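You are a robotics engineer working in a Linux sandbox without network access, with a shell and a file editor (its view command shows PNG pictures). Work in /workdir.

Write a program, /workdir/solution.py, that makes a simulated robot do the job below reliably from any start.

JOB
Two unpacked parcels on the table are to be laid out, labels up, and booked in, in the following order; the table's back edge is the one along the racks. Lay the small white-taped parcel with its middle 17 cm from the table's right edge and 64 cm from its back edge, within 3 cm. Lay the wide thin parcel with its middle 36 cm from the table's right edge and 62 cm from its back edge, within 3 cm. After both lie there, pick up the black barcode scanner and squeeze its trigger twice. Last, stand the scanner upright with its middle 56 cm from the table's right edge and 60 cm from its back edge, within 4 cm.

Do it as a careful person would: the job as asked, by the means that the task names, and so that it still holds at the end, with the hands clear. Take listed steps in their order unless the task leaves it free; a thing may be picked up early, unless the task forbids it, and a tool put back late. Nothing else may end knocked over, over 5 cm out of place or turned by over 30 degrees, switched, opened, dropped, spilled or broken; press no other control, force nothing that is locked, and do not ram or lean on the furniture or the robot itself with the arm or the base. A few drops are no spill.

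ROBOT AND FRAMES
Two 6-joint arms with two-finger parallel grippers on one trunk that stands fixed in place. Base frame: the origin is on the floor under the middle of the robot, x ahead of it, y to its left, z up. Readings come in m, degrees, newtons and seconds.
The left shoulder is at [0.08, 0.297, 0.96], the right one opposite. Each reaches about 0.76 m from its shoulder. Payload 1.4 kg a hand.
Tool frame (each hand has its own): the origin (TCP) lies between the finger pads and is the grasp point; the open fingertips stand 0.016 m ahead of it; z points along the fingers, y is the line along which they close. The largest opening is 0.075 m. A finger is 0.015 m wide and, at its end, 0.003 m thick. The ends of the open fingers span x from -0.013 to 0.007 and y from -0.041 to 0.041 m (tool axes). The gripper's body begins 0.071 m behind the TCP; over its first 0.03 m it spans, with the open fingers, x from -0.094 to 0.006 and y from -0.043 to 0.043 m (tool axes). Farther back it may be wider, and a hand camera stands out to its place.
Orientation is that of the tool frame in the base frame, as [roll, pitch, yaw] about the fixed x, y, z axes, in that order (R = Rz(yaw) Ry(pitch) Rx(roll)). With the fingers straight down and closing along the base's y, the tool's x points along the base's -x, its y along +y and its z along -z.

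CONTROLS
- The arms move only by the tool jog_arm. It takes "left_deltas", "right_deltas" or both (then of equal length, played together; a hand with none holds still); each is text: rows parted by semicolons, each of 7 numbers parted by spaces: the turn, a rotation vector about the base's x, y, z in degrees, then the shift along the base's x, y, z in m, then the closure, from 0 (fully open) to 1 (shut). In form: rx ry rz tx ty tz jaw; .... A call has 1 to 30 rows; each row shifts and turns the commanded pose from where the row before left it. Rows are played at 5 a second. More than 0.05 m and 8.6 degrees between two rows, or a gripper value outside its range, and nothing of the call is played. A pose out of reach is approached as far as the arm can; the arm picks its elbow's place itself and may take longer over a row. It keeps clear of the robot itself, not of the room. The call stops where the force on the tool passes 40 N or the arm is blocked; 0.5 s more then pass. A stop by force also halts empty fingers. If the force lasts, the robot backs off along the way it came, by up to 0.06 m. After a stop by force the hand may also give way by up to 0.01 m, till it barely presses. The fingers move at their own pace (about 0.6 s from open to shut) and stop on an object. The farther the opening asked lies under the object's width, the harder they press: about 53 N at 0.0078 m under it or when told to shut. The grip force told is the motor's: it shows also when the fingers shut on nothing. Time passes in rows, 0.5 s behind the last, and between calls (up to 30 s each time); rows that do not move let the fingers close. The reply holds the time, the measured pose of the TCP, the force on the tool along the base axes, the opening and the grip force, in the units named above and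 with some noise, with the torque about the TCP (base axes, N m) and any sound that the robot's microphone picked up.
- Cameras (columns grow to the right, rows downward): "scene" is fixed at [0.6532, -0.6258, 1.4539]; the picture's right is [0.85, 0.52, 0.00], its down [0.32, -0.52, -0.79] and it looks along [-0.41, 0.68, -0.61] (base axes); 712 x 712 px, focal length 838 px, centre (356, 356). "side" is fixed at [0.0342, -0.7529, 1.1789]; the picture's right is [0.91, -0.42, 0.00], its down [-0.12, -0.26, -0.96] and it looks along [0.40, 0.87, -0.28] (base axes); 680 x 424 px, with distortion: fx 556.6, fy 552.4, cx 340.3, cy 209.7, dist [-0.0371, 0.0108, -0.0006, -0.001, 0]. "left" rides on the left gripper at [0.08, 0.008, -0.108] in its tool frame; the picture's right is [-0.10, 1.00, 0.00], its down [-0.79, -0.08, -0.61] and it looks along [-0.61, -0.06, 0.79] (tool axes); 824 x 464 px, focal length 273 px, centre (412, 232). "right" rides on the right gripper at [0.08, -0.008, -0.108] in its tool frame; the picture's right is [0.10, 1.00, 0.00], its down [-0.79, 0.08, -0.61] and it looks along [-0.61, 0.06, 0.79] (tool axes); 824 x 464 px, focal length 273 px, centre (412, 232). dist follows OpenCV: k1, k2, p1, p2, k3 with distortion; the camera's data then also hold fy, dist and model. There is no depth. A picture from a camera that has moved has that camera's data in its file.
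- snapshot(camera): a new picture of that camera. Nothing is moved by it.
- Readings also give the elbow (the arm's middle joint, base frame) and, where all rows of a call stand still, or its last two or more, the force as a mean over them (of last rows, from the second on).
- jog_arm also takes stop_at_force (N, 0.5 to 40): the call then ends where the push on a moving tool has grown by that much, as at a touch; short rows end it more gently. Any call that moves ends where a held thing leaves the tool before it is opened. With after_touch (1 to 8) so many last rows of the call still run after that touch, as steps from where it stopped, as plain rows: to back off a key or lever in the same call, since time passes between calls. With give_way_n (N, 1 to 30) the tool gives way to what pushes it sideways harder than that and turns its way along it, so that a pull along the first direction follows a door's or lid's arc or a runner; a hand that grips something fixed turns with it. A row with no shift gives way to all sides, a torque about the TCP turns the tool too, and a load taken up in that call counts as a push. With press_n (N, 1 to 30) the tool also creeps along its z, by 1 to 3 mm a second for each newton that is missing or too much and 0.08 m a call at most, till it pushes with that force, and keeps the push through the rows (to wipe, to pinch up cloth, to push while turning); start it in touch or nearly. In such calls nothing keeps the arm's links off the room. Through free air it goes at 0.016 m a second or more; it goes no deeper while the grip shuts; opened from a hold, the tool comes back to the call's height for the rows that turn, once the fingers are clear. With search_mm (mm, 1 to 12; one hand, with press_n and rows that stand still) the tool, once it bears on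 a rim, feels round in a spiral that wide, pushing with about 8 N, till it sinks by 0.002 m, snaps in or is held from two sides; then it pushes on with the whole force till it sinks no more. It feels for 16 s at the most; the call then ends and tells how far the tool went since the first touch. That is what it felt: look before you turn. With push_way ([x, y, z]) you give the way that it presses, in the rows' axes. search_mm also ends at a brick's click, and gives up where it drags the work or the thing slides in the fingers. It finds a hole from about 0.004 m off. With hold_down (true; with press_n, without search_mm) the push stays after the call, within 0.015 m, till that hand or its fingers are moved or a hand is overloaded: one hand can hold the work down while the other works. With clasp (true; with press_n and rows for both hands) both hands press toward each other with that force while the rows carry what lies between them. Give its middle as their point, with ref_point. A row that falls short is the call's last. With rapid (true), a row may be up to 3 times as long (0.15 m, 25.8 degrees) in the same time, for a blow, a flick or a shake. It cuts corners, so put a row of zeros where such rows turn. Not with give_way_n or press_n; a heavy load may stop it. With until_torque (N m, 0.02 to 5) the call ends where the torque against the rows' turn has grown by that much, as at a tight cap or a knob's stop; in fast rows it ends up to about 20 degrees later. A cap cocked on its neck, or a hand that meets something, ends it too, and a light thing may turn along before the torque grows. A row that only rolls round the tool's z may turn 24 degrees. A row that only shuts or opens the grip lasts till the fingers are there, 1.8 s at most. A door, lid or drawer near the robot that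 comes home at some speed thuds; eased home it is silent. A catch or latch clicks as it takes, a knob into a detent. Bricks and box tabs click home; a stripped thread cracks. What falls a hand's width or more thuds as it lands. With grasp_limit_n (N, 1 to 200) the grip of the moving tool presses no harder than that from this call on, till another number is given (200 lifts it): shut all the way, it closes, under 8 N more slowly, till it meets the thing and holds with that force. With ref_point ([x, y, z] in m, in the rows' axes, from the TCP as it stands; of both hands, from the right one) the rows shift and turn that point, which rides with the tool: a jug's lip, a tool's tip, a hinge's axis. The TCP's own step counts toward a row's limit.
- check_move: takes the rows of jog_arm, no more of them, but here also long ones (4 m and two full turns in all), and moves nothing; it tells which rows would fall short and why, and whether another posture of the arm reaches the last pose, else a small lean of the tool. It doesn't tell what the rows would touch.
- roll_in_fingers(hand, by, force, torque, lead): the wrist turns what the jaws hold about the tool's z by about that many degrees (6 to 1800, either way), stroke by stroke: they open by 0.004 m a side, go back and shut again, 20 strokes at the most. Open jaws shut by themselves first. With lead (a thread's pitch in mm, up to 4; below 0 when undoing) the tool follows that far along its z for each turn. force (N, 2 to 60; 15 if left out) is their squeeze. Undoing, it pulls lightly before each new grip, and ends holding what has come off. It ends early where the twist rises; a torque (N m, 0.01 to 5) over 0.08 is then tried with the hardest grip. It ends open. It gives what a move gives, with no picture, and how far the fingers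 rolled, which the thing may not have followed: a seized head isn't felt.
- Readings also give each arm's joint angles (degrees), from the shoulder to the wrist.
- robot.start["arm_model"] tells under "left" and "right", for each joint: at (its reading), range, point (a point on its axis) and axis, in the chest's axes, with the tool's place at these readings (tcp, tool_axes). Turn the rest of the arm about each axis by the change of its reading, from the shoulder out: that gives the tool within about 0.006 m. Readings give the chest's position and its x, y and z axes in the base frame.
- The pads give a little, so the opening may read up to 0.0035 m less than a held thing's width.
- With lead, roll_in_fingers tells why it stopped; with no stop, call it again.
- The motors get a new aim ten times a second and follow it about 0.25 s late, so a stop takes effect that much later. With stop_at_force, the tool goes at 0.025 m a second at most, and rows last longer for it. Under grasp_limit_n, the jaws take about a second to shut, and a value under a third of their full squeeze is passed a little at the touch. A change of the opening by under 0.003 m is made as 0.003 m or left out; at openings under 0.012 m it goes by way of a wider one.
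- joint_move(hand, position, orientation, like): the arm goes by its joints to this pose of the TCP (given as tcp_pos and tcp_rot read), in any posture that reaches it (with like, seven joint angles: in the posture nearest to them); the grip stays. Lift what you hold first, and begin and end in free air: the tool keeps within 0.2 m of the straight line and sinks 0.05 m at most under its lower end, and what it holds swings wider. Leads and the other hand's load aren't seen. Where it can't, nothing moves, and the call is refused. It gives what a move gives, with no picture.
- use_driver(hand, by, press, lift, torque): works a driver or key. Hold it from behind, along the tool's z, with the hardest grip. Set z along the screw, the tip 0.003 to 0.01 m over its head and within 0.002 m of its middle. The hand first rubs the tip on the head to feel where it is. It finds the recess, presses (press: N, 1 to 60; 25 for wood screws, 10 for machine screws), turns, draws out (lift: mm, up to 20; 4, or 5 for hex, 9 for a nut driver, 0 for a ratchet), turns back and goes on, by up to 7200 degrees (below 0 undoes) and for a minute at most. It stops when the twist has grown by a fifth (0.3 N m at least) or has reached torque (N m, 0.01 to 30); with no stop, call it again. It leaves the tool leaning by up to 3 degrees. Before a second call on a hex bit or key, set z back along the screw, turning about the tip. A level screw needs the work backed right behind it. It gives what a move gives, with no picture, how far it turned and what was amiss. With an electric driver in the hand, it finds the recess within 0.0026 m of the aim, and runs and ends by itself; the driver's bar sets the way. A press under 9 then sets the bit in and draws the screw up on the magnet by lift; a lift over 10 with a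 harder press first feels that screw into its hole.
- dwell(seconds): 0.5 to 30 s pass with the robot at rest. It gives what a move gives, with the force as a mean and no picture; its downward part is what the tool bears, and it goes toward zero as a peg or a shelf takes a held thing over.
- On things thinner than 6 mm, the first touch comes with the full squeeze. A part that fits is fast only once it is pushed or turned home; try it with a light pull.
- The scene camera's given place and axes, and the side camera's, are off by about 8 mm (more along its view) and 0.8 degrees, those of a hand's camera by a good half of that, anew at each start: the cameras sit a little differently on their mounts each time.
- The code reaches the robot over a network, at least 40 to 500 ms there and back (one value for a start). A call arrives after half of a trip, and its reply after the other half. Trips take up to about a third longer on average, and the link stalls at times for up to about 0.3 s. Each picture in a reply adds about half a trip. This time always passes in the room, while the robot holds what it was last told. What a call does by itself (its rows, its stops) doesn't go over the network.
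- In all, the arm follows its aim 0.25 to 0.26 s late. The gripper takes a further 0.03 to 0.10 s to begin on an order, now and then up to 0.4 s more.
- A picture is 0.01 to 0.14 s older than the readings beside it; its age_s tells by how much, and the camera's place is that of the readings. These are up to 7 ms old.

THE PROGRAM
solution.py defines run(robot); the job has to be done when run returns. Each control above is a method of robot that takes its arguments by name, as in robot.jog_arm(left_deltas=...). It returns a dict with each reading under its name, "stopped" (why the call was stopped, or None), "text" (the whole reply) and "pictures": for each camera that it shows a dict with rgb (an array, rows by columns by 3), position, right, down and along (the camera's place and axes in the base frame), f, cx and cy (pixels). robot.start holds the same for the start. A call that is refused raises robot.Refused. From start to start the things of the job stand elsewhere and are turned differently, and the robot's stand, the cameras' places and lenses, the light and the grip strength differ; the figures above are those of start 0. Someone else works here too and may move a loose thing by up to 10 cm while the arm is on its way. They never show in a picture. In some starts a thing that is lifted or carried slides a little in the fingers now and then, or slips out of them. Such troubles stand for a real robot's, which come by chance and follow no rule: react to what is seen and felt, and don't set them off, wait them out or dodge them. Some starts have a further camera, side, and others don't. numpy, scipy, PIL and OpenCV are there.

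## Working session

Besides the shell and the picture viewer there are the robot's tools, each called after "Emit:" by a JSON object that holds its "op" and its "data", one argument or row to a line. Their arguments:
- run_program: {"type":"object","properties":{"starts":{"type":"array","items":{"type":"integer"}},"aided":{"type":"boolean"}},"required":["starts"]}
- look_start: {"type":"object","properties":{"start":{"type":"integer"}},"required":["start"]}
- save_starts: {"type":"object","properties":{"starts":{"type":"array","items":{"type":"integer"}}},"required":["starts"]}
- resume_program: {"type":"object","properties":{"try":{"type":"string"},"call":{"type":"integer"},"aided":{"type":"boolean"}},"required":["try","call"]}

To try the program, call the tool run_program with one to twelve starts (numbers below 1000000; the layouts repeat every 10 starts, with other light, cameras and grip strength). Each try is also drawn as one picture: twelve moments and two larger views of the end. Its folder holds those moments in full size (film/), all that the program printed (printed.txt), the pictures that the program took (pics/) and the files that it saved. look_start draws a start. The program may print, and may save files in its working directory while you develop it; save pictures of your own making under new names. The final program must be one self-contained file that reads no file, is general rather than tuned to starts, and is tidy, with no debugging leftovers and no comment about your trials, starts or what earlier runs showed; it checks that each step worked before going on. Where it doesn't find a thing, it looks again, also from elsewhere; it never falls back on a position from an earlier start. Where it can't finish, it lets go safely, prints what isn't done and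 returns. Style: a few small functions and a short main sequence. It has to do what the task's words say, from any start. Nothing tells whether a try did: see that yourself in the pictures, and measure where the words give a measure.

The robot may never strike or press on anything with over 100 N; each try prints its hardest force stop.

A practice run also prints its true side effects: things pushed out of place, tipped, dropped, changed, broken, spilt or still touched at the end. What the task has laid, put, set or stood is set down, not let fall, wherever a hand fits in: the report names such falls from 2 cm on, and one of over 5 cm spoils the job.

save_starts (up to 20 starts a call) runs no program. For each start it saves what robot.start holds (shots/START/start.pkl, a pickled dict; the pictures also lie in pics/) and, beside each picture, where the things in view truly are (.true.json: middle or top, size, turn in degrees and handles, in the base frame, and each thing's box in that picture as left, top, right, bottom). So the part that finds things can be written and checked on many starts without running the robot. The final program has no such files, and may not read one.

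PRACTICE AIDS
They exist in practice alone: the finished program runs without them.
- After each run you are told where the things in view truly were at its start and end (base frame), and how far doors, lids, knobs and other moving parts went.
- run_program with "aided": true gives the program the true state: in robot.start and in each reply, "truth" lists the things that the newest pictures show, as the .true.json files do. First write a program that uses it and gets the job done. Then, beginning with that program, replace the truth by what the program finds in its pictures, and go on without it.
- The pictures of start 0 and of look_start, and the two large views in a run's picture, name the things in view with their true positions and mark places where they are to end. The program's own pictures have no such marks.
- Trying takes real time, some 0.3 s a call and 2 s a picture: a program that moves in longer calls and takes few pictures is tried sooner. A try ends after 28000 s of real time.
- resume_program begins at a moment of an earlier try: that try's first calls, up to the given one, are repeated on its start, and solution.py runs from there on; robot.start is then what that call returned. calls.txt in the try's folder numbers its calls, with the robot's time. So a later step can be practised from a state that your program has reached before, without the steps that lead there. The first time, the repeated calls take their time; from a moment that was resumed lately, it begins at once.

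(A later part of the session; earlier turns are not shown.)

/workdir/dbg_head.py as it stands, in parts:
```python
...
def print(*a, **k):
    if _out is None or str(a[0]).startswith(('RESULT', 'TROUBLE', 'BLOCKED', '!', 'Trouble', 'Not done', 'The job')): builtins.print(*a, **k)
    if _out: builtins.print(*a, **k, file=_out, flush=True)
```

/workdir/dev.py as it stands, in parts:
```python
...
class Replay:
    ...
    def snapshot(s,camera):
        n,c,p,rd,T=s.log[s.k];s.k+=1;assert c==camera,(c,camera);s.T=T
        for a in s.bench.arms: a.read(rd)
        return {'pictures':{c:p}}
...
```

View /workdir/runs/021_start54/film.png

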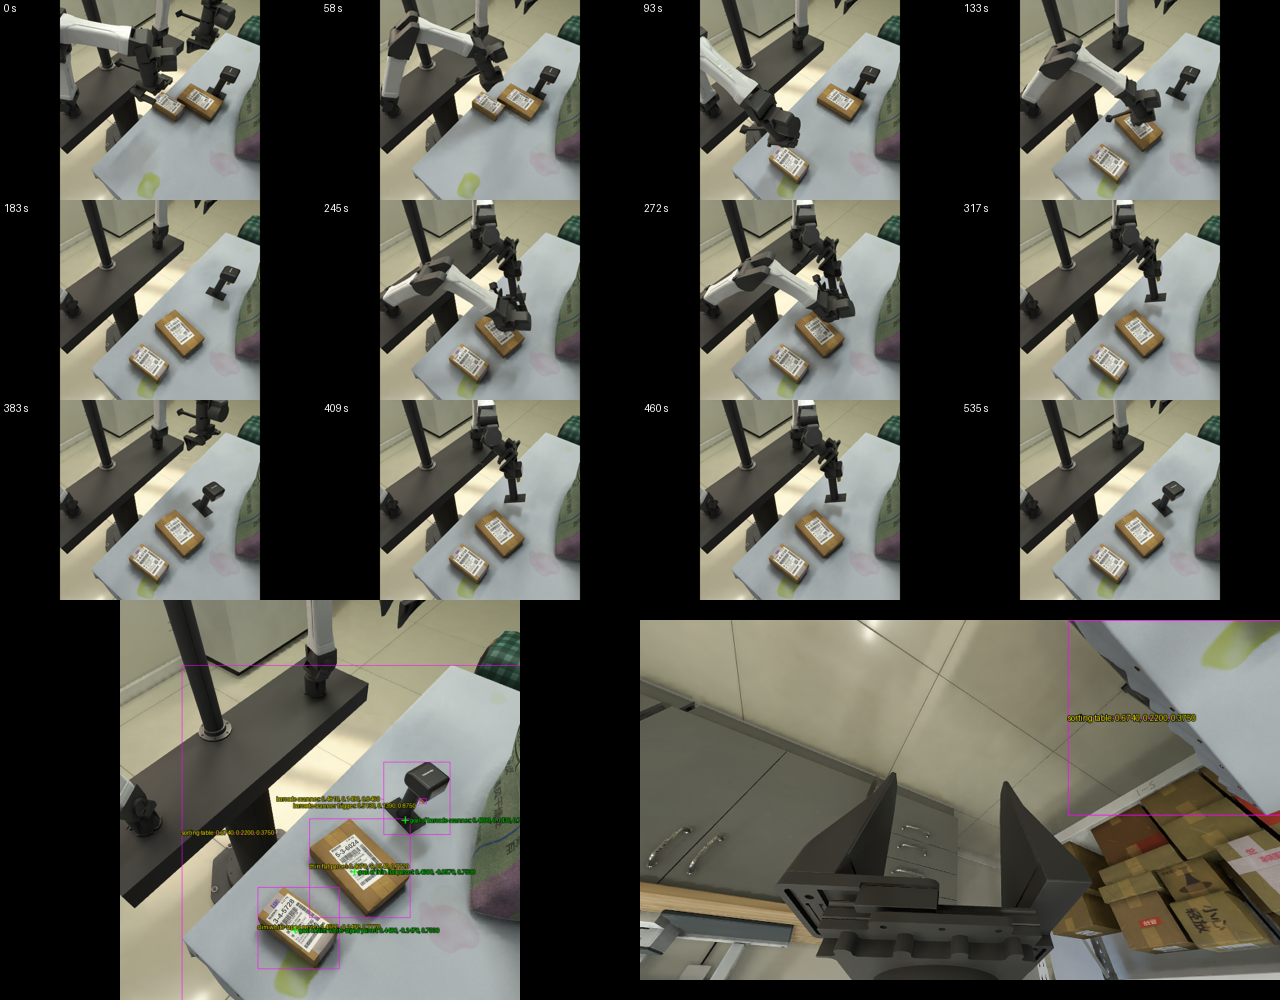

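```bash
cd /workdir && ls runs/021_start54 | head -20; grep -n "grasp_limit_n" runs/021_start54/calls.txt | cut -c1-220; head -3 runs/021_start54/calls.txt | cut -c1-300; grep -h "BLOCKED\|STROKE" runs/021_start54/full.txt | cut -c1-250
```

```text
calls.txt
film
film.png
full.txt
log.pkl
pics
printed.txt
solution.py
1 0.8 s jog_arm
2 6.4 s jog_arm
3 7.2 s jog_arm
STROKE right [ 0.0499 -0.152 ] tilt 22.0 [50. 31. -3. 46. -3.  7.] [array([0.4573, 0.1621]), array([0.3448, 0.0385]), array([0.5057, 0.2792])]
STROKE right [ 0.0448 -0.1377] tilt 22.0 [30. 18. 14. 43. -2.  9.] [array([0.4573, 0.1623]), array([ 0.3944, -0.1115]), array([0.5054, 0.2799])]
STROKE right [ 0.0037 -0.16  ] tilt 30.0 [ 54.  53. -31.  44.  -5. -81.] [array([0.4574, 0.1622]), array([ 0.444 , -0.2445]), array([0.5055, 0.279 ])]
BLOCKED right stopped in row 16 (right hand): the arm was blocked (hand on something outside); the commanded pose is now the measured one []
STROKE right [ 0.0619 -0.073 ] tilt 22.0 [43. 33. -5. 46. -1.  4.] [array([0.4041, 0.0165]), array([ 0.4438, -0.2444]), array([0.5054, 0.2793])]
STROKE right [ 0.0162 -0.0253] tilt 22.0 [ 35.  36. -10.  48.   1.   1.] [array([ 0.4491, -0.0305]), array([ 0.4443, -0.2444]), array([0.5049, 0.2796])]
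STROKE right [ 0.0195 -0.0313] tilt 22.0 [ 35.  36. -10.  48.   1.   1.] [array([ 0.4501, -0.0313]), array([ 0.4442, -0.2444]), array([0.5049, 0.2796])]
BLOCKED right None ['right hand out of reach, approached as far as the arm can: row 3 (row 3: joint 4 at its end (1 is at the shoulder); short by 0.008 m and 0.0 degrees)']
```

```bash
cd /workdir && python3 - <<'EOF'
import pickle, numpy as np
L=pickle.load(open('runs/021_start54/log.pkl','rb'))
for i,(n,cam,pic,last,T) in enumerate(L):
    if last['time']>215 and last['time']<460: print(i,n,cam,last['time'],last['left_opening'],last['right_opening'],T['barcode scanner trigger'].get('now'))
EOF
sed -n 118,150p runs/021_start54/calls.txt | tr '\n' ';'
```

```text
37 127 scene 227.3 0.0657 0.0749 -0.0
38 128 left 227.3 0.0657 0.0749 -0.0
39 129 right 227.3 0.0657 0.0749 -0.0
40 134 scene 232.6 0.0657 0.0749 -0.0
41 135 left 232.6 0.0657 0.0749 -0.0
42 136 right 232.6 0.0657 0.0749 -0.0
43 144 scene 245.4 0.0657 0.075 -0.0
44 145 left 245.4 0.0657 0.075 -0.0
45 148 scene 248.4 0.0657 0.075 -0.0
46 149 left 248.4 0.0657 0.075 -0.0
47 150 right 248.4 0.0657 0.075 -0.0
48 155 scene 253.6 0.0657 0.075 -0.0
49 156 left 253.6 0.0657 0.075 -0.0
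50 157 right 253.6 0.0657 0.075 -0.0
51 163 scene 264.8 0.0657 0.0745 -0.0
52 164 left 264.8 0.0657 0.0745 -0.0
53 168 scene 268.4 0.0657 0.0745 -0.0
54 169 left 268.4 0.0657 0.0745 -0.0
55 170 right 268.4 0.0657 0.0745 -0.0
56 172 scene 271.5 0.0657 0.0745 -0.0
57 173 left 271.5 0.0657 0.0745 -0.0
58 174 right 271.5 0.0657 0.0745 -0.0
59 179 scene 282.1 0.0657 0.0749 -0.0
60 180 left 282.1 0.0657 0.0749 -0.0
61 183 scene 285.2 0.0657 0.0749 -0.0
62 184 left 285.2 0.0657 0.0749 -0.0
63 185 right 285.2 0.0657 0.0749 -0.0
64 190 scene 291.1 0.0657 0.0749 -0.0
65 191 left 291.1 0.0657 0.0749 -0.0
66 192 right 291.1 0.0657 0.0749 -0.0
67 203 scene 317.3 0.0657 0.0748 -0.0
68 204 left 317.3 0.0657 0.0748 -0.0
69 207 scene 325.8 0.0657 0.0748 -0.0
70 208 left 325.8 0.0657 0.0748 -0.0
71 224 scene 351.4 0.075 0.0748 -0.0
72 229 left 362.4 0.075 0.0748 -0.0
73 230 right 362.4 0.075 0.0748 -0.0
74 236 scene 388.0 0.075 0.0748 -0.0
75 237 left 388.0 0.075 0.0748 -0.0
76 240 scene 391.4 0.075 0.0748 -0.0
77 241 left 391.4 0.075 0.0748 -0.0
78 246 scene 399.4 0.0657 0.0748 -0.0
79 247 left 399.4 0.0657 0.0748 -0.0
80 251 scene 409.2 0.0657 0.0748 -0.0
81 252 left 409.2 0.0657 0.0748 -0.0
82 256 scene 423.6 0.0657 0.0748 -0.0
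83 257 left 423.6 0.0657 0.0748 -0.0
84 258 right 423.6 0.0657 0.0748 -0.0
85 263 scene 429.5 0.0657 0.0748 -0.0
86 264 left 429.5 0.0657 0.0748 -0.0
87 265 right 429.5 0.0657 0.0748 -0.0
118 202.5 s snapshot;119 210.0 s jog_arm;120 210.8 s jog_arm;121 212.8 s jog_arm;122 212.8 s snapshot;123 213.0 s snapshot;124 220.7 s jog_arm;125 226.3 s jog_arm;126 227.3 s jog_arm;127 227.3 s snapshot;128 227.5 s snapshot;129 227.7 s snapshot;130 230.2 s jog_arm;131 231.1 s jog_arm;132 231.8 s jog_arm;133 232.6 s jog_arm;134 232.7 s snapshot;135 232.9 s snapshot;136 233.0 s snapshot;137 235.6 s jog_arm;138 236.4 s jog_arm;139 237.2 s jog_arm;140 238.0 s jog_arm;141 241.1 s jog_arm;142 242.9 s jog_arm;143 245.4 s jog_arm;144 245.5 s snapshot;145 245.7 s snapshot;146 247.7 s jog_arm;147 248.4 s jog_arm;148 248.5 s snapshot;149 248.7 s snapshot;150 248.9 s snapshot;
```

```bash
cd /workdir && cat > solution.py <<'EOF'
import cv2
def run(robot):
    s = robot.start
    print('open', s['right_opening'], s['right_grasp_force'], s['left_opening'])
    for cam in ('right', 'left', 'scene'):
        r = robot.snapshot(camera=cam)
        print(cam, [o.get('now') for o in r.get('truth', []) if 'trigger' in o['name']])
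    r = robot.dwell(seconds=1); print(r['right_opening'], r['right_grasp_force'])
    r = robot.snapshot(camera='right'); print([o.get('now') for o in r.get('truth', []) if 'trigger' in o['name']])
EOF
```

```text
(no output)
```

Emit:
{"op": "resume_program", "data": {
  "try": "021_start54",
  "call": 141,
  "aided": true
}}

```text
start 54: the program ran to its end; ended at 243 s after 5 calls; force stops 0; side effects: handset trigger was pressed out of turn; handset is still touched; handset trigger is still touched; picture: runs/022_start54/film.png
truly, at the start (base frame, m): slim white-taped parcel middle [0.342, 0.032, 0.777], turned 0.0 degrees; sorting table middle [0.674, 0.22, 0.375], turned -90.0 degrees; thin flat parcel middle [0.45, 0.159, 0.772], turned 0.0 degrees; barcode scanner middle [0.494, 0.279, 0.846], turned 95.0 degrees; barcode scanner trigger middle [0.527, 0.282, 0.875], turned to -0.0 degrees (shut 0.0, open 12.0)
truly, at the end (base frame, m): slim white-taped parcel middle [0.45, -0.247, 0.777], turned 1.0 degrees; sorting table middle [0.674, 0.22, 0.375], turned -90.0 degrees; thin flat parcel middle [0.467, -0.054, 0.772], turned -12.0 degrees; barcode scanner middle [0.4, 0.134, 0.908], turned 113.0 degrees; barcode scanner trigger middle [0.413, 0.145, 0.945], turned to 12.0 degrees (shut 0.0, open 12.0); woven sack middle [0.786, 0.252, 1.113]
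truly, parts that move: barcode scanner trigger turns from 0 (shut) to 12 (open) degrees: -0 at the start, -0 to 12 on the way, 12 at the end
open 0.0582 8.7 0.0657
right [12.0]
left [12.0]
scene [12.0]
0.0582 9.2
[12.0]
```

```bash
cd /workdir && ls runs/022_start54/pics; python3 - <<'EOF'
import cv2, glob, numpy as np
f=sorted(glob.glob('runs/022_start54/pics/*.png')); print(f)
r=cv2.imread([x for x in f if 'right' in x][0]); l=cv2.imread([x for x in f if 'left' in x][0])
g=lambda im:np.uint8(255*(im/255.)**0.55)
cv2.imwrite('view/p54.png',np.vstack([cv2.resize(g(r)[130:464,200:650],None,fx=2,fy=2,interpolation=cv2.INTER_CUBIC),cv2.resize(g(l)[130:464,200:650],None,fx=2,fy=2,interpolation=cv2.INTER_CUBIC)]))
EOF
```

```text
170_right.json
170_right.png
171_left.json
171_left.png
172_scene.json
172_scene.png
174_right.json
174_right.png
['runs/022_start54/pics/170_right.png', 'runs/022_start54/pics/171_left.png', 'runs/022_start54/pics/172_scene.png', 'runs/022_start54/pics/174_right.png']
```

View /workdir/view/p54.png

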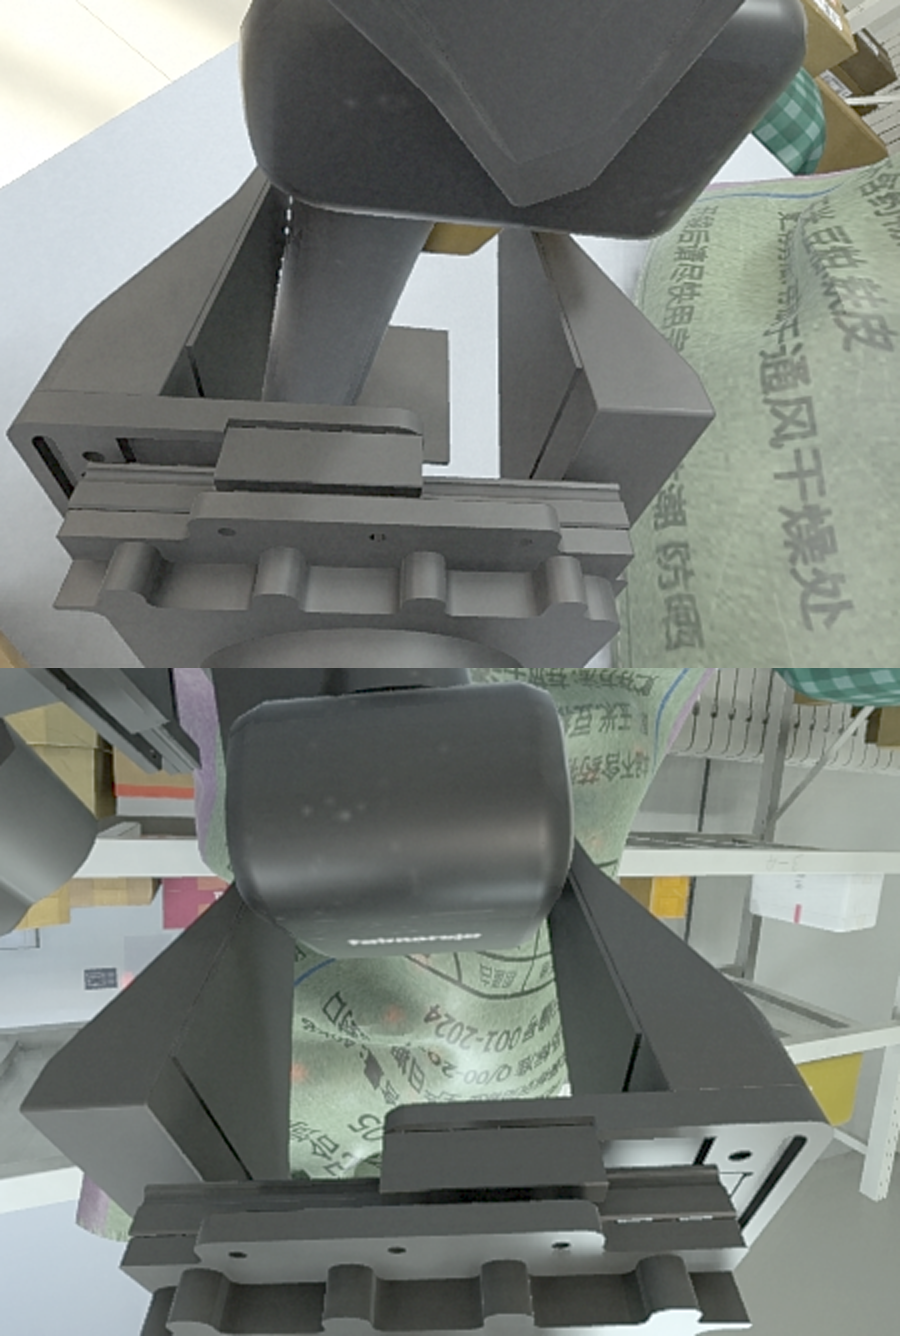

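```bash
cd /workdir && for d in runs/01[89]_* runs/020_*; do echo -n "$(basename $d): "; grep -h PINCH $d/full.txt | awk '{printf "%s ", $2}'; grep -h PINCH $d/full.txt | head -1 | cut -d'[' -f2; done; grep -h PINCH runs/021_*/full.txt; ls x*.py exp*.py; grep -l -i "sound\|heard" runs/*/printed.txt | head
```

```text
018_start11: 0.054 0.0543 2 5] 0.5 | small 
018_start12: 0.0551 0.0527 -2 -2] -1.6 | small 
018_start14: 018_start18: 0.0536 0.0524  3 -5] 0.7 | small 
018_start3: 0.0531 0.0518 -3  1] 0.2 | small 
018_start5: 0.0526 0.0519 -3  5] 0.8 | small 
018_start6: 0.0536 0.0532  1 -4] -1.0 | small 
018_start9: 0.0537 0.0534 -11   0] 1.2 | small 
019_start14: 0.0539 0.0536  33.  57. -26.  36.  61. 106.]
019_start20: 0.0534 0.0534  36.  54. -19.  21.  61. 102.]
019_start21: 0.0547 0.0545  31.  53. -18.  30.  65. 104.]
019_start22: 0.0542 0.052  29.  62. -34.  23.  59. 106.]
019_start23: 0.0529 0.0524  30.  55. -24.  34.  63. 104.]
019_start24: 0.0536 0.053  31.  52. -14.  27.  63. 107.]
019_start25: 0.0525 0.0519  23.  58. -21.  12.  66. 110.]
019_start26: 0.0541 0.0544  36.  55. -17.  26.  70. 103.]
019_start27: 0.0546 0.0542  31.  53. -11.  13.  70. 115.]
019_start28: 0.0543 0.0541  29.  55. -17.  27.  69. 104.]
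020_start27: 0.0536 0.0533  32.  53. -16.  26.  64. 108.]
020_start29: 0.0539 0.0534  37.  53. -14.  24.  69. 107.]
020_start30: 020_start31: 0.0542 0.0539  31.  52. -16.  29.  64. 105.]
020_start32: 0.0554 0.0538  31.  51. -13.  19.  63. 108.]
020_start33: 0.0538 0.0542  31.  52. -17.  28.  63. 110.]
020_start34: 0.0522 0.0518  37.  58. -23.  35.  56. 111.]
020_start35: 0.0542 0.0538  27.  59. -26.  18.  60. 109.]
020_start36: 0.0533 0.0531  36.  54. -15.  27.  71. 106.]
020_start37: 0.0548 0.0536  32.  55. -23.  40.  63. 110.]
020_start38: 0.0529 0.0526  25.  54. -17.  33.  63. 108.]
020_start39: 0.0536 0.0535  37.  55. -17.  27.  71. 104.]
PINCH True [ 36.  54. -19.  20.  62. 106.]
PINCH True [ 36.  54. -18.  20.  61. 106.]
PINCH True [ 31.  53. -19.  29.  62. 108.]
PINCH True [ 31.  53. -19.  30.  62. 107.]
PINCH True [ 30.  55. -15.  22.  69. 108.]
PINCH True [ 30.  55. -15.  23.  69. 108.]
PINCH True [ 26.  60. -28.  20.  61. 107.]
PINCH True [ 26.  59. -28.  20.  61. 108.]
PINCH True [ 35.  57. -24.  29.  61. 110.]
PINCH True [ 35.  57. -25.  30.  61. 109.]
PINCH True [ 37.  54. -16.  25.  73. 105.]
PINCH True [ 37.  54. -16.  23.  73. 106.]
PINCH True [ 30.  53. -17.  27.  65. 107.]
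PINCH True [ 30.  53. -17.  26.  65. 107.]
PINCH False [ 33.  59. -22.  19.  68. 107.]
PINCH False [ 33.  60. -24.  21.  68. 105.]
PINCH False [ 33.  60. -24.  22.  68. 104.]
PINCH False [ 33.  60. -26.  24.  68. 103.]
PINCH True [ 33.  61. -27.  26.  69. 109.]
PINCH True [ 33.  61. -26.  27.  69. 109.]
PINCH True [ 24.  62. -28.  17.  67. 106.]
PINCH True [ 24.  62. -28.  16.  66. 106.]
PINCH True [ 35.  56. -24.  30.  62. 109.]
PINCH True [ 35.  56. -24.  29.  62. 109.]
exp1.py
exp2.py
exp3.py
exp4.py
exp5.py
exp6.py
explib.py
x1.py
x2.py
x3.py
x4.py
x5.py
x6.py
x7.py
x8.py
```

```bash
cd /workdir && cat > solution.py <<'EOF'
import numpy as np
def run(robot):
    def rows(j, n, d=(0, 0, 0)): return '; '.join([f'0 0 0 {d[0]/n} {d[1]/n} {d[2]/n} {j}'] * n)
    def trig(): return [o.get('now') for o in robot.snapshot(camera='right').get('truth', []) if 'trigger' in o['name']]
    for f in (1, 2, 4, 8, 15, 25):
        r = robot.jog_arm(right_deltas=rows(0.6, 9), grasp_limit_n=f)
        print(f, r['right_opening'], r['right_grasp_force'], trig(), r['right_tcp_pos'], r['right_tcp_rot'])
        if f == 15: print(r['text'][-300:])
    for dz in (0.006, 0.006, -0.018, -0.006, -0.006, -0.006, -0.006):
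        robot.jog_arm(right_deltas=rows(0, 5))
        robot.jog_arm(right_deltas=rows(0, 3, (0, 0, dz)))
        r = robot.jog_arm(right_deltas=rows(0.6, 7), grasp_limit_n=15)
        print(dz, r['right_opening'], r['right_grasp_force'], trig(), r['right_tcp_pos'], r['right_tcp_rot'])
EOF
```

```text
(no output)
```

Emit:
{"op": "resume_program", "data": {
  "try": "021_start54",
  "call": 140,
  "aided": true
}}

```text
start 54: the program ran to its end; ended at 299 s after 40 calls; force stops 0; side effects: handset is still touched; handset trigger is still touched; picture: runs/023_start54/film.png
truly, at the start (base frame, m): slim white-taped parcel middle [0.342, 0.032, 0.777], turned 0.0 degrees; sorting table middle [0.674, 0.22, 0.375], turned -90.0 degrees; thin flat parcel middle [0.45, 0.159, 0.772], turned 0.0 degrees; barcode scanner middle [0.494, 0.279, 0.846], turned 95.0 degrees; barcode scanner trigger middle [0.527, 0.282, 0.875], turned to -0.0 degrees (shut 0.0, open 12.0)
truly, at the end (base frame, m): slim white-taped parcel middle [0.45, -0.247, 0.777], turned 1.0 degrees; sorting table middle [0.674, 0.22, 0.375], turned -90.0 degrees; thin flat parcel middle [0.467, -0.054, 0.772], turned -12.0 degrees; barcode scanner middle [0.4, 0.13, 0.908], turned 113.0 degrees; barcode scanner trigger middle [0.413, 0.141, 0.945], turned to 12.0 degrees (shut 0.0, open 12.0); woven sack middle [0.786, 0.252, 1.113]
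truly, parts that move: barcode scanner trigger turns from 0 (shut) to 12 (open) degrees: -0 at the start, -0 to 12 on the way, 12 at the end
1 0.0627 3.6 [3.3] [0.4219, 0.1395, 0.9224] [133.3, -63.2, 160.3]
2 0.0627 3.4 [3.4] [0.4219, 0.1395, 0.9224] [133.3, -63.2, 160.3]
4 0.0626 2.1 [3.4] [0.4219, 0.1395, 0.9224] [133.3, -63.2, 160.3]
8 0.0582 9.1 [12.0] [0.4219, 0.1387, 0.9213] [137.0, -64.4, 156.6]
15 0.0582 9.1 [12.0] [0.4219, 0.1387, 0.9213] [137.0, -64.4, 156.6]
rasp_force: 9.1
right_joint angles: [33.1, 59.3, 0.0, 67.4, 20.5, 22.1, 106.7]
right_elbow: [0.267, -0.1651, 1.0951]
right joints allow a turn about the tool's z of: [10.0, -230.0]
chest position: [-0.0003, -0.0, 0.9599]
chest axes: [[1.0, 0.0, 0.0], [0.0, 1.0, 0.0], [0.0, 0.0, 1.0]]
stops so far: 1
25 0.0545 23.2 [12.0] [0.4225, 0.1384, 0.9201] [142.4, -66.1, 151.1]
0.006 0.0575 9.2 [12.0] [0.4219, 0.1385, 0.923] [138.2, -64.9, 155.2]
0.006 0.0584 9.3 [12.0] [0.4221, 0.1388, 0.9293] [139.2, -65.2, 154.3]
-0.018 0.0578 12.1 [12.0] [0.4224, 0.1395, 0.9234] [137.1, -64.8, 156.2]
-0.006 0.0573 9.7 [12.0] [0.4231, 0.1398, 0.9186] [135.5, -64.2, 157.7]
-0.006 0.056 8.5 [12.0] [0.4228, 0.1399, 0.9127] [135.4, -63.9, 157.9]
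-0.006 0.0554 9.4 [12.0] [0.4229, 0.1402, 0.9084] [134.1, -63.7, 159.1]
-0.006 0.0505 8.9 [12.0] [0.4234, 0.1394, 0.9005] [138.7, -65.4, 154.5]
```

```bash
cd /workdir && for s in 43 55 53 45; do echo == $s; grep -h "STROKE\|SWING\|SURVEY\|LIFTED" runs/021_start$s/full.txt | sed 's/array//g' | cut -c1-170; done
```

```text
== 43
SURVEY True wide [-6  6] 0.0 | small [-7  6] 0.8 | scanner [-8  6] -0.1 | table [-8  8] 0.4
STROKE right [-0.0037 -0.16  ] tilt 22.0 [ 25.  50. -39.  58.  12. -31.] [([0.4524, 0.0738]), ([ 0.5404, -0.0657]), ([0.5471, 0.2259])]
STROKE right [-0.0872 -0.0625] tilt 30.0 [ 13.  49. -34.  42.  -1.   3.] [([0.4519, 0.0744]), ([ 0.6175, -0.1779]), ([0.547 , 0.2284])]
STROKE right [ 0.104  -0.1216] tilt 22.0 [ 46.  48. -32.  50.  -3.   9.] [([0.4523, 0.0747]), ([ 0.5438, -0.2315]), ([0.5473, 0.2268])]
SWING
STROKE left [-0.0799 -0.0041] tilt 30.0 [-25.  44.   7.   9.  17.  60.] [([ 0.554 , -0.0414]), ([ 0.5438, -0.2315]), ([0.5469, 0.2267])]
LIFTED 0.0656 [-17.  34. -29.  63.  36. -64.]
SURVEY True wide [-6  9] -0.4 | small [-5  8] -0.1 | scanner [-7  7] -0.1 | table [-8 11] 0.3
== 55
SURVEY True wide [-5 10] 0.3 | small [-5  9] 0.2 | scanner [-5  9] -0.6 | table [-6 12] 0.2
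STROKE right [ 0.082  -0.1374] tilt 22.0 [27. 20. 11. 37. -6.  8.] [([0.5517, 0.12  ]), ([ 0.4511, -0.1366]), ([0.5119, 0.3281])]
SURVEY True wide [-4  9] 0.3 | small [-4  8] 0.0 | scanner [-5  9] -0.8 | table [-5 11] 0.2
STROKE right [ 0.0559 -0.1499] tilt 22.0 [34. 29. -2. 41. -5.  7.] [([0.5518, 0.1194]), ([ 0.4586, -0.0698]), ([0.5127, 0.3278])]
STROKE right [ 0.0219 -0.0717] tilt 22.0 [13. 28. -1. 40. -3.  2.] [([0.552 , 0.1191]), ([ 0.5179, -0.2162]), ([0.5117, 0.3287])]
STROKE left [ 0.0055 -0.1599] tilt 30.0 [-20.  31.  -1.  25.  -3.   6.] [([0.5513, 0.1193]), ([ 0.5448, -0.285 ]), ([0.5132, 0.3278])]
STROKE left [ 0.0004 -0.0981] tilt 38.0 [-31.  35.  -2.  14.  -2.   3.] [([ 0.5571, -0.0013]), ([ 0.5445, -0.285 ]), ([0.5132, 0.3278])]
STROKE right [-0.0012 -0.0207] tilt 22.0 [ 25.  51. -36.  52.  -2.  -2.] [([ 0.5585, -0.0767]), ([ 0.5451, -0.2847]), ([0.5133, 0.3277])]
STROKE right [-0.0025 -0.0275] tilt 22.0 [ 24.  50. -35.  52.  -2.  -1.] [([ 0.5587, -0.0777]), ([ 0.5451, -0.2847]), ([0.5133, 0.3275])]
SWING
STROKE left [-0.079  -0.0124] tilt 30.0 [-15.  35.  24.  -1.  16.  63.] [([ 0.5594, -0.0965]), ([ 0.5449, -0.2849]), ([0.5126, 0.3278])]
LIFTED 0.0651 [ -6.  18.  -5.  48.  33. -52.]
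SURVEY True wide [-6 12] 0.3 | small [-5 11] 0.5 | scanner [-7 11] 0.2 | table [-8 15] 0.4
== 53
SURVEY True wide [-4 -4] -0.7 | small [-5 -5] -0.2 | scanner [-3 -5] -1.2 | table [ -4 -10] -0.3
STROKE right [-0.0071 -0.1598] tilt 22.0 [ 24.  51. -40.  58.  12. -32.] [([0.4552, 0.064 ]), ([ 0.5419, -0.0764]), ([0.5512, 0.2157])]
STROKE right [-0.0082 -0.022 ] tilt 22.0 [ 11.  36. -13.  43.  -1.   2.] [([0.4562, 0.0642]), ([ 0.5415, -0.2339]), ([0.5517, 0.2168])]
STROKE right [ 0.0999 -0.125 ] tilt 22.0 [ 46.  48. -32.  50.  -4.   9.] [([0.4547, 0.0646]), ([ 0.538 , -0.2497]), ([0.5516, 0.2159])]
SWING
STROKE left [-0.0799 -0.0032] tilt 30.0 [-25.  44.   7.   9.  16.  60.] [([ 0.5583, -0.0622]), ([ 0.538 , -0.2497]), ([0.5513, 0.2154])]
SWING
STROKE left [ 0.0771 -0.0213] tilt 38.0 [-31.  39.  17.   7.  32.  17.] [([ 0.5582, -0.0622]), ([ 0.538 , -0.2497]), ([0.4954, 0.2136])]
LIFTED 0.0655 [ -5.  32. -24.  55. -28.  46.]
SURVEY True wide [-5 -2] -0.4 | small [-7 -3] 0.3 | scanner [-3 -3] -0.9 | table [-5 -4] -0.3
== 45
SURVEY True wide [-3  2] -0.2 | small [-3  0] 0.2 | scanner [-4  2] 0.2 | table [-5 -2] 0.3
STROKE right [ 0.0795 -0.1389] tilt 22.0 [27. 21. 11. 37. -5.  9.] [([0.5528, 0.1116]), ([ 0.4519, -0.145 ]), ([0.5137, 0.3216])]
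STROKE right [-0.0106 -0.0168] tilt 22.0 [  5.  38. -16.  46.  -2.  -1.] [([0.5521, 0.1116]), ([ 0.5467, -0.2827]), ([0.5137, 0.322 ])]
STROKE left [ 0.0038 -0.16  ] tilt 30.0 [-19.  31.  -2.  26.  -3.   8.] [([0.5523, 0.1116]), ([ 0.5457, -0.2842]), ([0.5138, 0.3217])]
STROKE left [ 0.004  -0.0673] tilt 38.0 [-35.  38.  -8.  16.  -0.   3.] [([ 0.5534, -0.044 ]), ([ 0.5442, -0.284 ]), ([0.5138, 0.3219])]
SWING
STROKE left [-0.079  -0.0128] tilt 30.0 [-15.  35.  25.  -2.  15.  64.] [([ 0.5623, -0.109 ]), ([ 0.5458, -0.2841]), ([0.5135, 0.3223])]
LIFTED 0.0656 [ -6.  19.  -5.  52.  35. -58.]
SURVEY True wide [-2  0] 0.2 | small [-2 -1] 0.6 | scanner [-3  0] -0.4 | table [-5 -2] 0.3
```

```bash
cd /workdir && head -12 runs/021_start55/full.txt | sed 's/array//g' | cut -c1-230; python3 - <<'EOF'
import pickle, numpy as np, cv2
for s,rng in ((55,range(4,12)),(43,range(4,12))):
    L=pickle.load(open(f'runs/021_start{s}/log.pkl','rb'))
    for i in rng:
        n,cam,pic,last,T=L[i]; o=T['slim white-taped parcel']; print(s,i,n,cam,last['time'],o['centre'],o['yaw'],last['right_tcp_pos'])
    ims=[cv2.resize(L[i][2]['rgb'][:,:,::-1],None,fx=300/L[i][2]['rgb'].shape[0],fy=300/L[i][2]['rgb'].shape[0],interpolation=cv2.INTER_AREA) for i in (5,6,7,8)]
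    if s==55: a=np.hstack(ims)
    else: cv2.imwrite('view/m55.png',np.vstack([a,np.hstack(ims)]))
EOF
```

```text
SURVEY True wide [-5 10] 0.3 | small [-5  9] 0.2 | scanner [-5  9] -0.6 | table [-6 12] 0.2
   look ['wide ', 'small', 'scann'] ['[-0.3  0.1  0.4  0.2  1.3  2.3][-2  3  0] e0/0.2'] wide [-4 10] 0.4 | small [-5  8] 0.5 | scanner [-6  8] -0.4 | table [-6 12] 0.2
STROKE right [ 0.082  -0.1374] tilt 22.0 [27. 20. 11. 37. -6.  8.] [([0.5517, 0.12  ]), ([ 0.4511, -0.1366]), ([0.5119, 0.3281])]
   look ['wide '] ['[-0.1 -0.   0.5  0.3  1.3  2.4][-1  3  0] e0/0.2'] wide [-5  9] 1.3 | small [  66 -189] -0.5 | scanner [-6  8] -0.4 | table [-6 12] 0.2
   look ['wide ', 'scann'] [] wide [-5 10] 0.4 | small [  66 -189] -0.5 | scanner [-6  9] -0.7 | table [-6 12] 0.2
SURVEY True wide [-4  9] 0.3 | small [-4  8] 0.0 | scanner [-5  9] -0.8 | table [-5 11] 0.2
   look ['wide ', 'small', 'scann'] ['[-0.1  0.3  0.4  0.1  1.2  2.6][-2  2  0] e1/0.3'] wide [-4  9] 0.2 | small [-4  8] 0.4 | scanner [-5  8] -0.1 | table [-5 11] 0.2
STROKE right [ 0.0559 -0.1499] tilt 22.0 [34. 29. -2. 41. -5.  7.] [([0.5518, 0.1194]), ([ 0.4586, -0.0698]), ([0.5127, 0.3278])]
   look ['wide ', 'small', 'scann'] ['[0.  0.1 0.6 0.1 1.2 2.5][-2  2  0] e1/0.2'] wide [-5 10] 0.6 | small [-4  8] 0.6 | scanner [-6  9] -0.2 | table [-5 11] 0.2
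   look ['wide ', 'small'] ['[-0.1  0.1  0.5  0.2  1.2  2.6][-1  2  0] e1/0.2'] wide [-4  9] 0.4 | small [-4  8] 0.7 | scanner [-6  9] -0.2 | table [-5 11] 0.2
STROKE right [ 0.0219 -0.0717] tilt 22.0 [13. 28. -1. 40. -3.  2.] [([0.552 , 0.1191]), ([ 0.5179, -0.2162]), ([0.5117, 0.3287])]
   look ['wide ', 'small'] ['[-0.1  0.1  0.5  0.2  1.2  2.5][-2  2  0] e1/0.2'] wide [-6  8] 0.9 | small [-4  8] 0.5 | scanner [-6  9] -0.2 | table [-5 11] 0.2
55 4 19 right 28.2 [0.456, -0.145, 0.777] 0.0 [0.3308, -0.2486, 1.0201]
55 5 25 scene 59.8 [0.456, -0.145, 0.777] 0.0 [0.4219, -0.1273, 0.8957]
55 6 26 right 59.8 [0.456, -0.145, 0.777] 0.0 [0.4219, -0.1273, 0.8957]
55 7 33 scene 74.6 [0.463, -0.078, 0.777] 1.0 [0.5055, -0.2673, 0.8969]
55 8 34 right 74.6 [0.463, -0.078, 0.777] 1.0 [0.5055, -0.2673, 0.8969]
55 9 37 scene 84.1 [0.463, -0.078, 0.777] 1.0 [0.1679, -0.5588, 1.0225]
55 10 42 scene 88.1 [0.463, -0.078, 0.777] 1.0 [0.1671, -0.5577, 1.0233]
55 11 47 left 98.9 [0.463, -0.078, 0.777] 1.0 [0.3357, -0.2562, 1.0252]
43 4 19 right 31.1 [0.548, -0.072, 0.777] 0.0 [0.3274, -0.2515, 1.0204]
43 5 26 scene 60.7 [0.548, -0.072, 0.777] 0.0 [0.5321, -0.0707, 0.9012]
43 6 27 right 60.7 [0.548, -0.072, 0.777] 0.0 [0.5321, -0.0707, 0.9012]
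43 7 37 scene 80.6 [0.624, -0.183, 0.777] 44.0 [0.5297, -0.2283, 0.8997]
43 8 38 right 80.6 [0.624, -0.183, 0.777] 44.0 [0.5297, -0.2283, 0.8997]
43 9 41 scene 88.2 [0.624, -0.183, 0.777] 44.0 [0.6088, -0.1768, 0.8981]
43 10 42 right 88.2 [0.624, -0.183, 0.777] 44.0 [0.6088, -0.1768, 0.8981]
43 11 50 scene 105.9 [0.549, -0.237, 0.777] 44.0 [0.5248, -0.237, 0.8981]
```

View /workdir/view/m55.png

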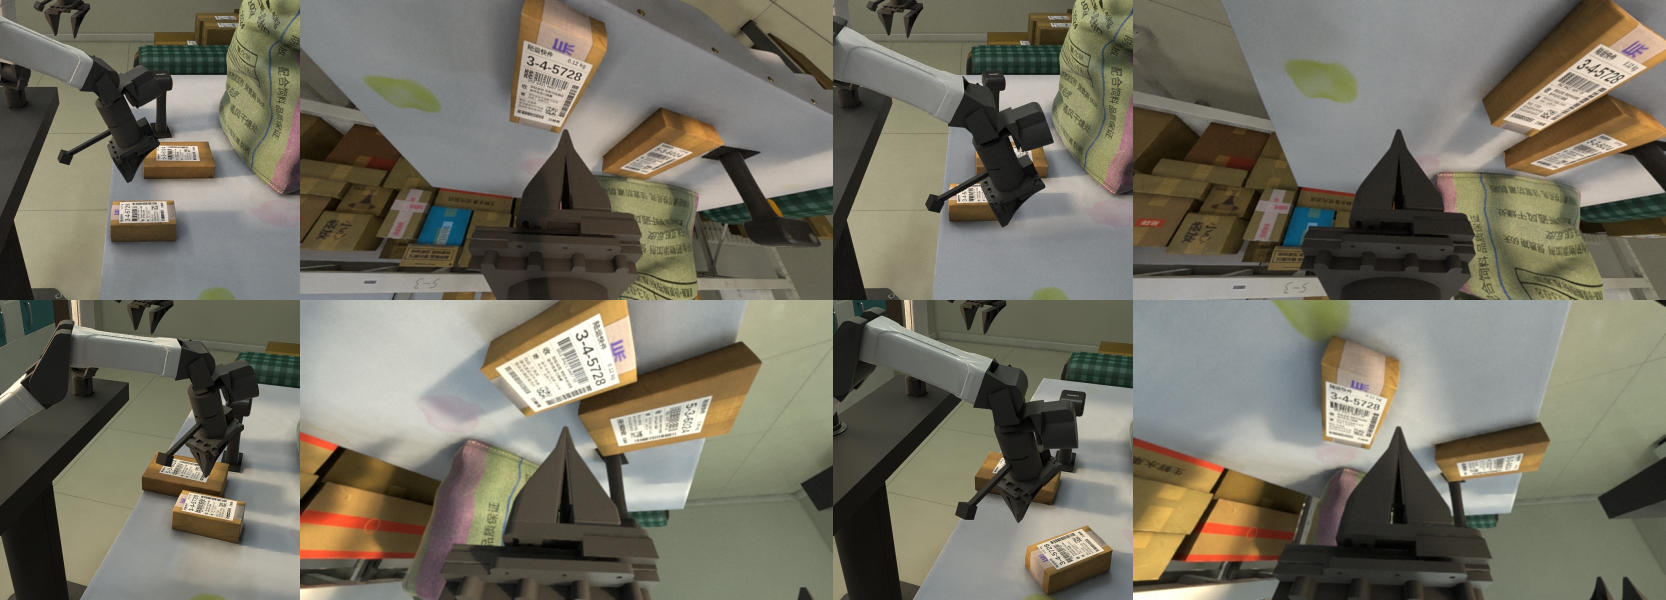

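```bash
cd /workdir && cat > mv2.py <<'EOF'
import pickle, numpy as np, glob, sys
for d in sorted(sum([glob.glob(f'runs/{r}_start*') for r in sys.argv[1:]], [])):
    try: L = pickle.load(open(d + '/log.pkl', 'rb'))
    except Exception: continue
    ev = []
    S = [l for l in L if l[1] == 'scene']
    for a, b in zip(S, S[1:]):
        for nm in ('slim white-taped parcel', 'thin flat parcel', 'barcode scanner'):
            if nm not in a[4]: continue
            p, q = np.array(a[4][nm]['centre']), np.array(b[4][nm]['centre'])
            if np.linalg.norm(q - p) < 0.012: continue
            side = min(('left', 'right'), key=lambda s: np.linalg.norm(np.array(a[3][s + '_tcp_pos']) - p))
            t0, t1 = np.array(a[3][side + '_tcp_pos']), np.array(b[3][side + '_tcp_pos'])
            dev = (q - p)[:2] - (t1 - t0)[:2]
            if np.linalg.norm(dev) > 0.04 and (nm != 'barcode scanner' or min(a[3]['left_opening'], b[3]['left_opening']) > 0.07):
                ev.append(f"{nm[:4]} t={a[3]['time']:.0f} moved {((q-p)[:2]*1000).round()} hand {((t1-t0)[:2]*1000).round()} dyaw {b[4][nm]['yaw']-a[4][nm]['yaw']:.0f} d0 {np.linalg.norm(t0-p):.3f}")
    if ev: print(d, *ev, sep='\n    ')
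EOF
python3 mv2.py 016 017 018 019 020 021
```

```text
runs/017_start5
    slim t=76 moved [   5. -158.] hand [  87. -135.] dyaw -35 d0 0.126
    thin t=153 moved [  10. -112.] hand [   8. -165.] dyaw 1 d0 0.118
runs/019_start14
    thin t=114 moved [ -28. -190.] hand [  -3. -151.] dyaw -12 d0 0.092
runs/019_start23
    thin t=123 moved [  85. -209.] hand [  99. -122.] dyaw 0 d0 0.119
runs/020_start30
    slim t=60 moved [ -2. -66.] hand [ -34. -153.] dyaw -3 d0 0.120
runs/020_start38
    slim t=66 moved [ 45. -83.] hand [  -5. -128.] dyaw 20 d0 0.114
runs/021_start43
    slim t=61 moved [  76. -111.] hand [  -2. -158.] dyaw 44 d0 0.125
runs/021_start54
    thin t=103 moved [ -48. -147.] hand [   0. -158.] dyaw -13 d0 0.097
runs/021_start55
    slim t=60 moved [ 7. 67.] hand [  84. -140.] dyaw 1 d0 0.125
```

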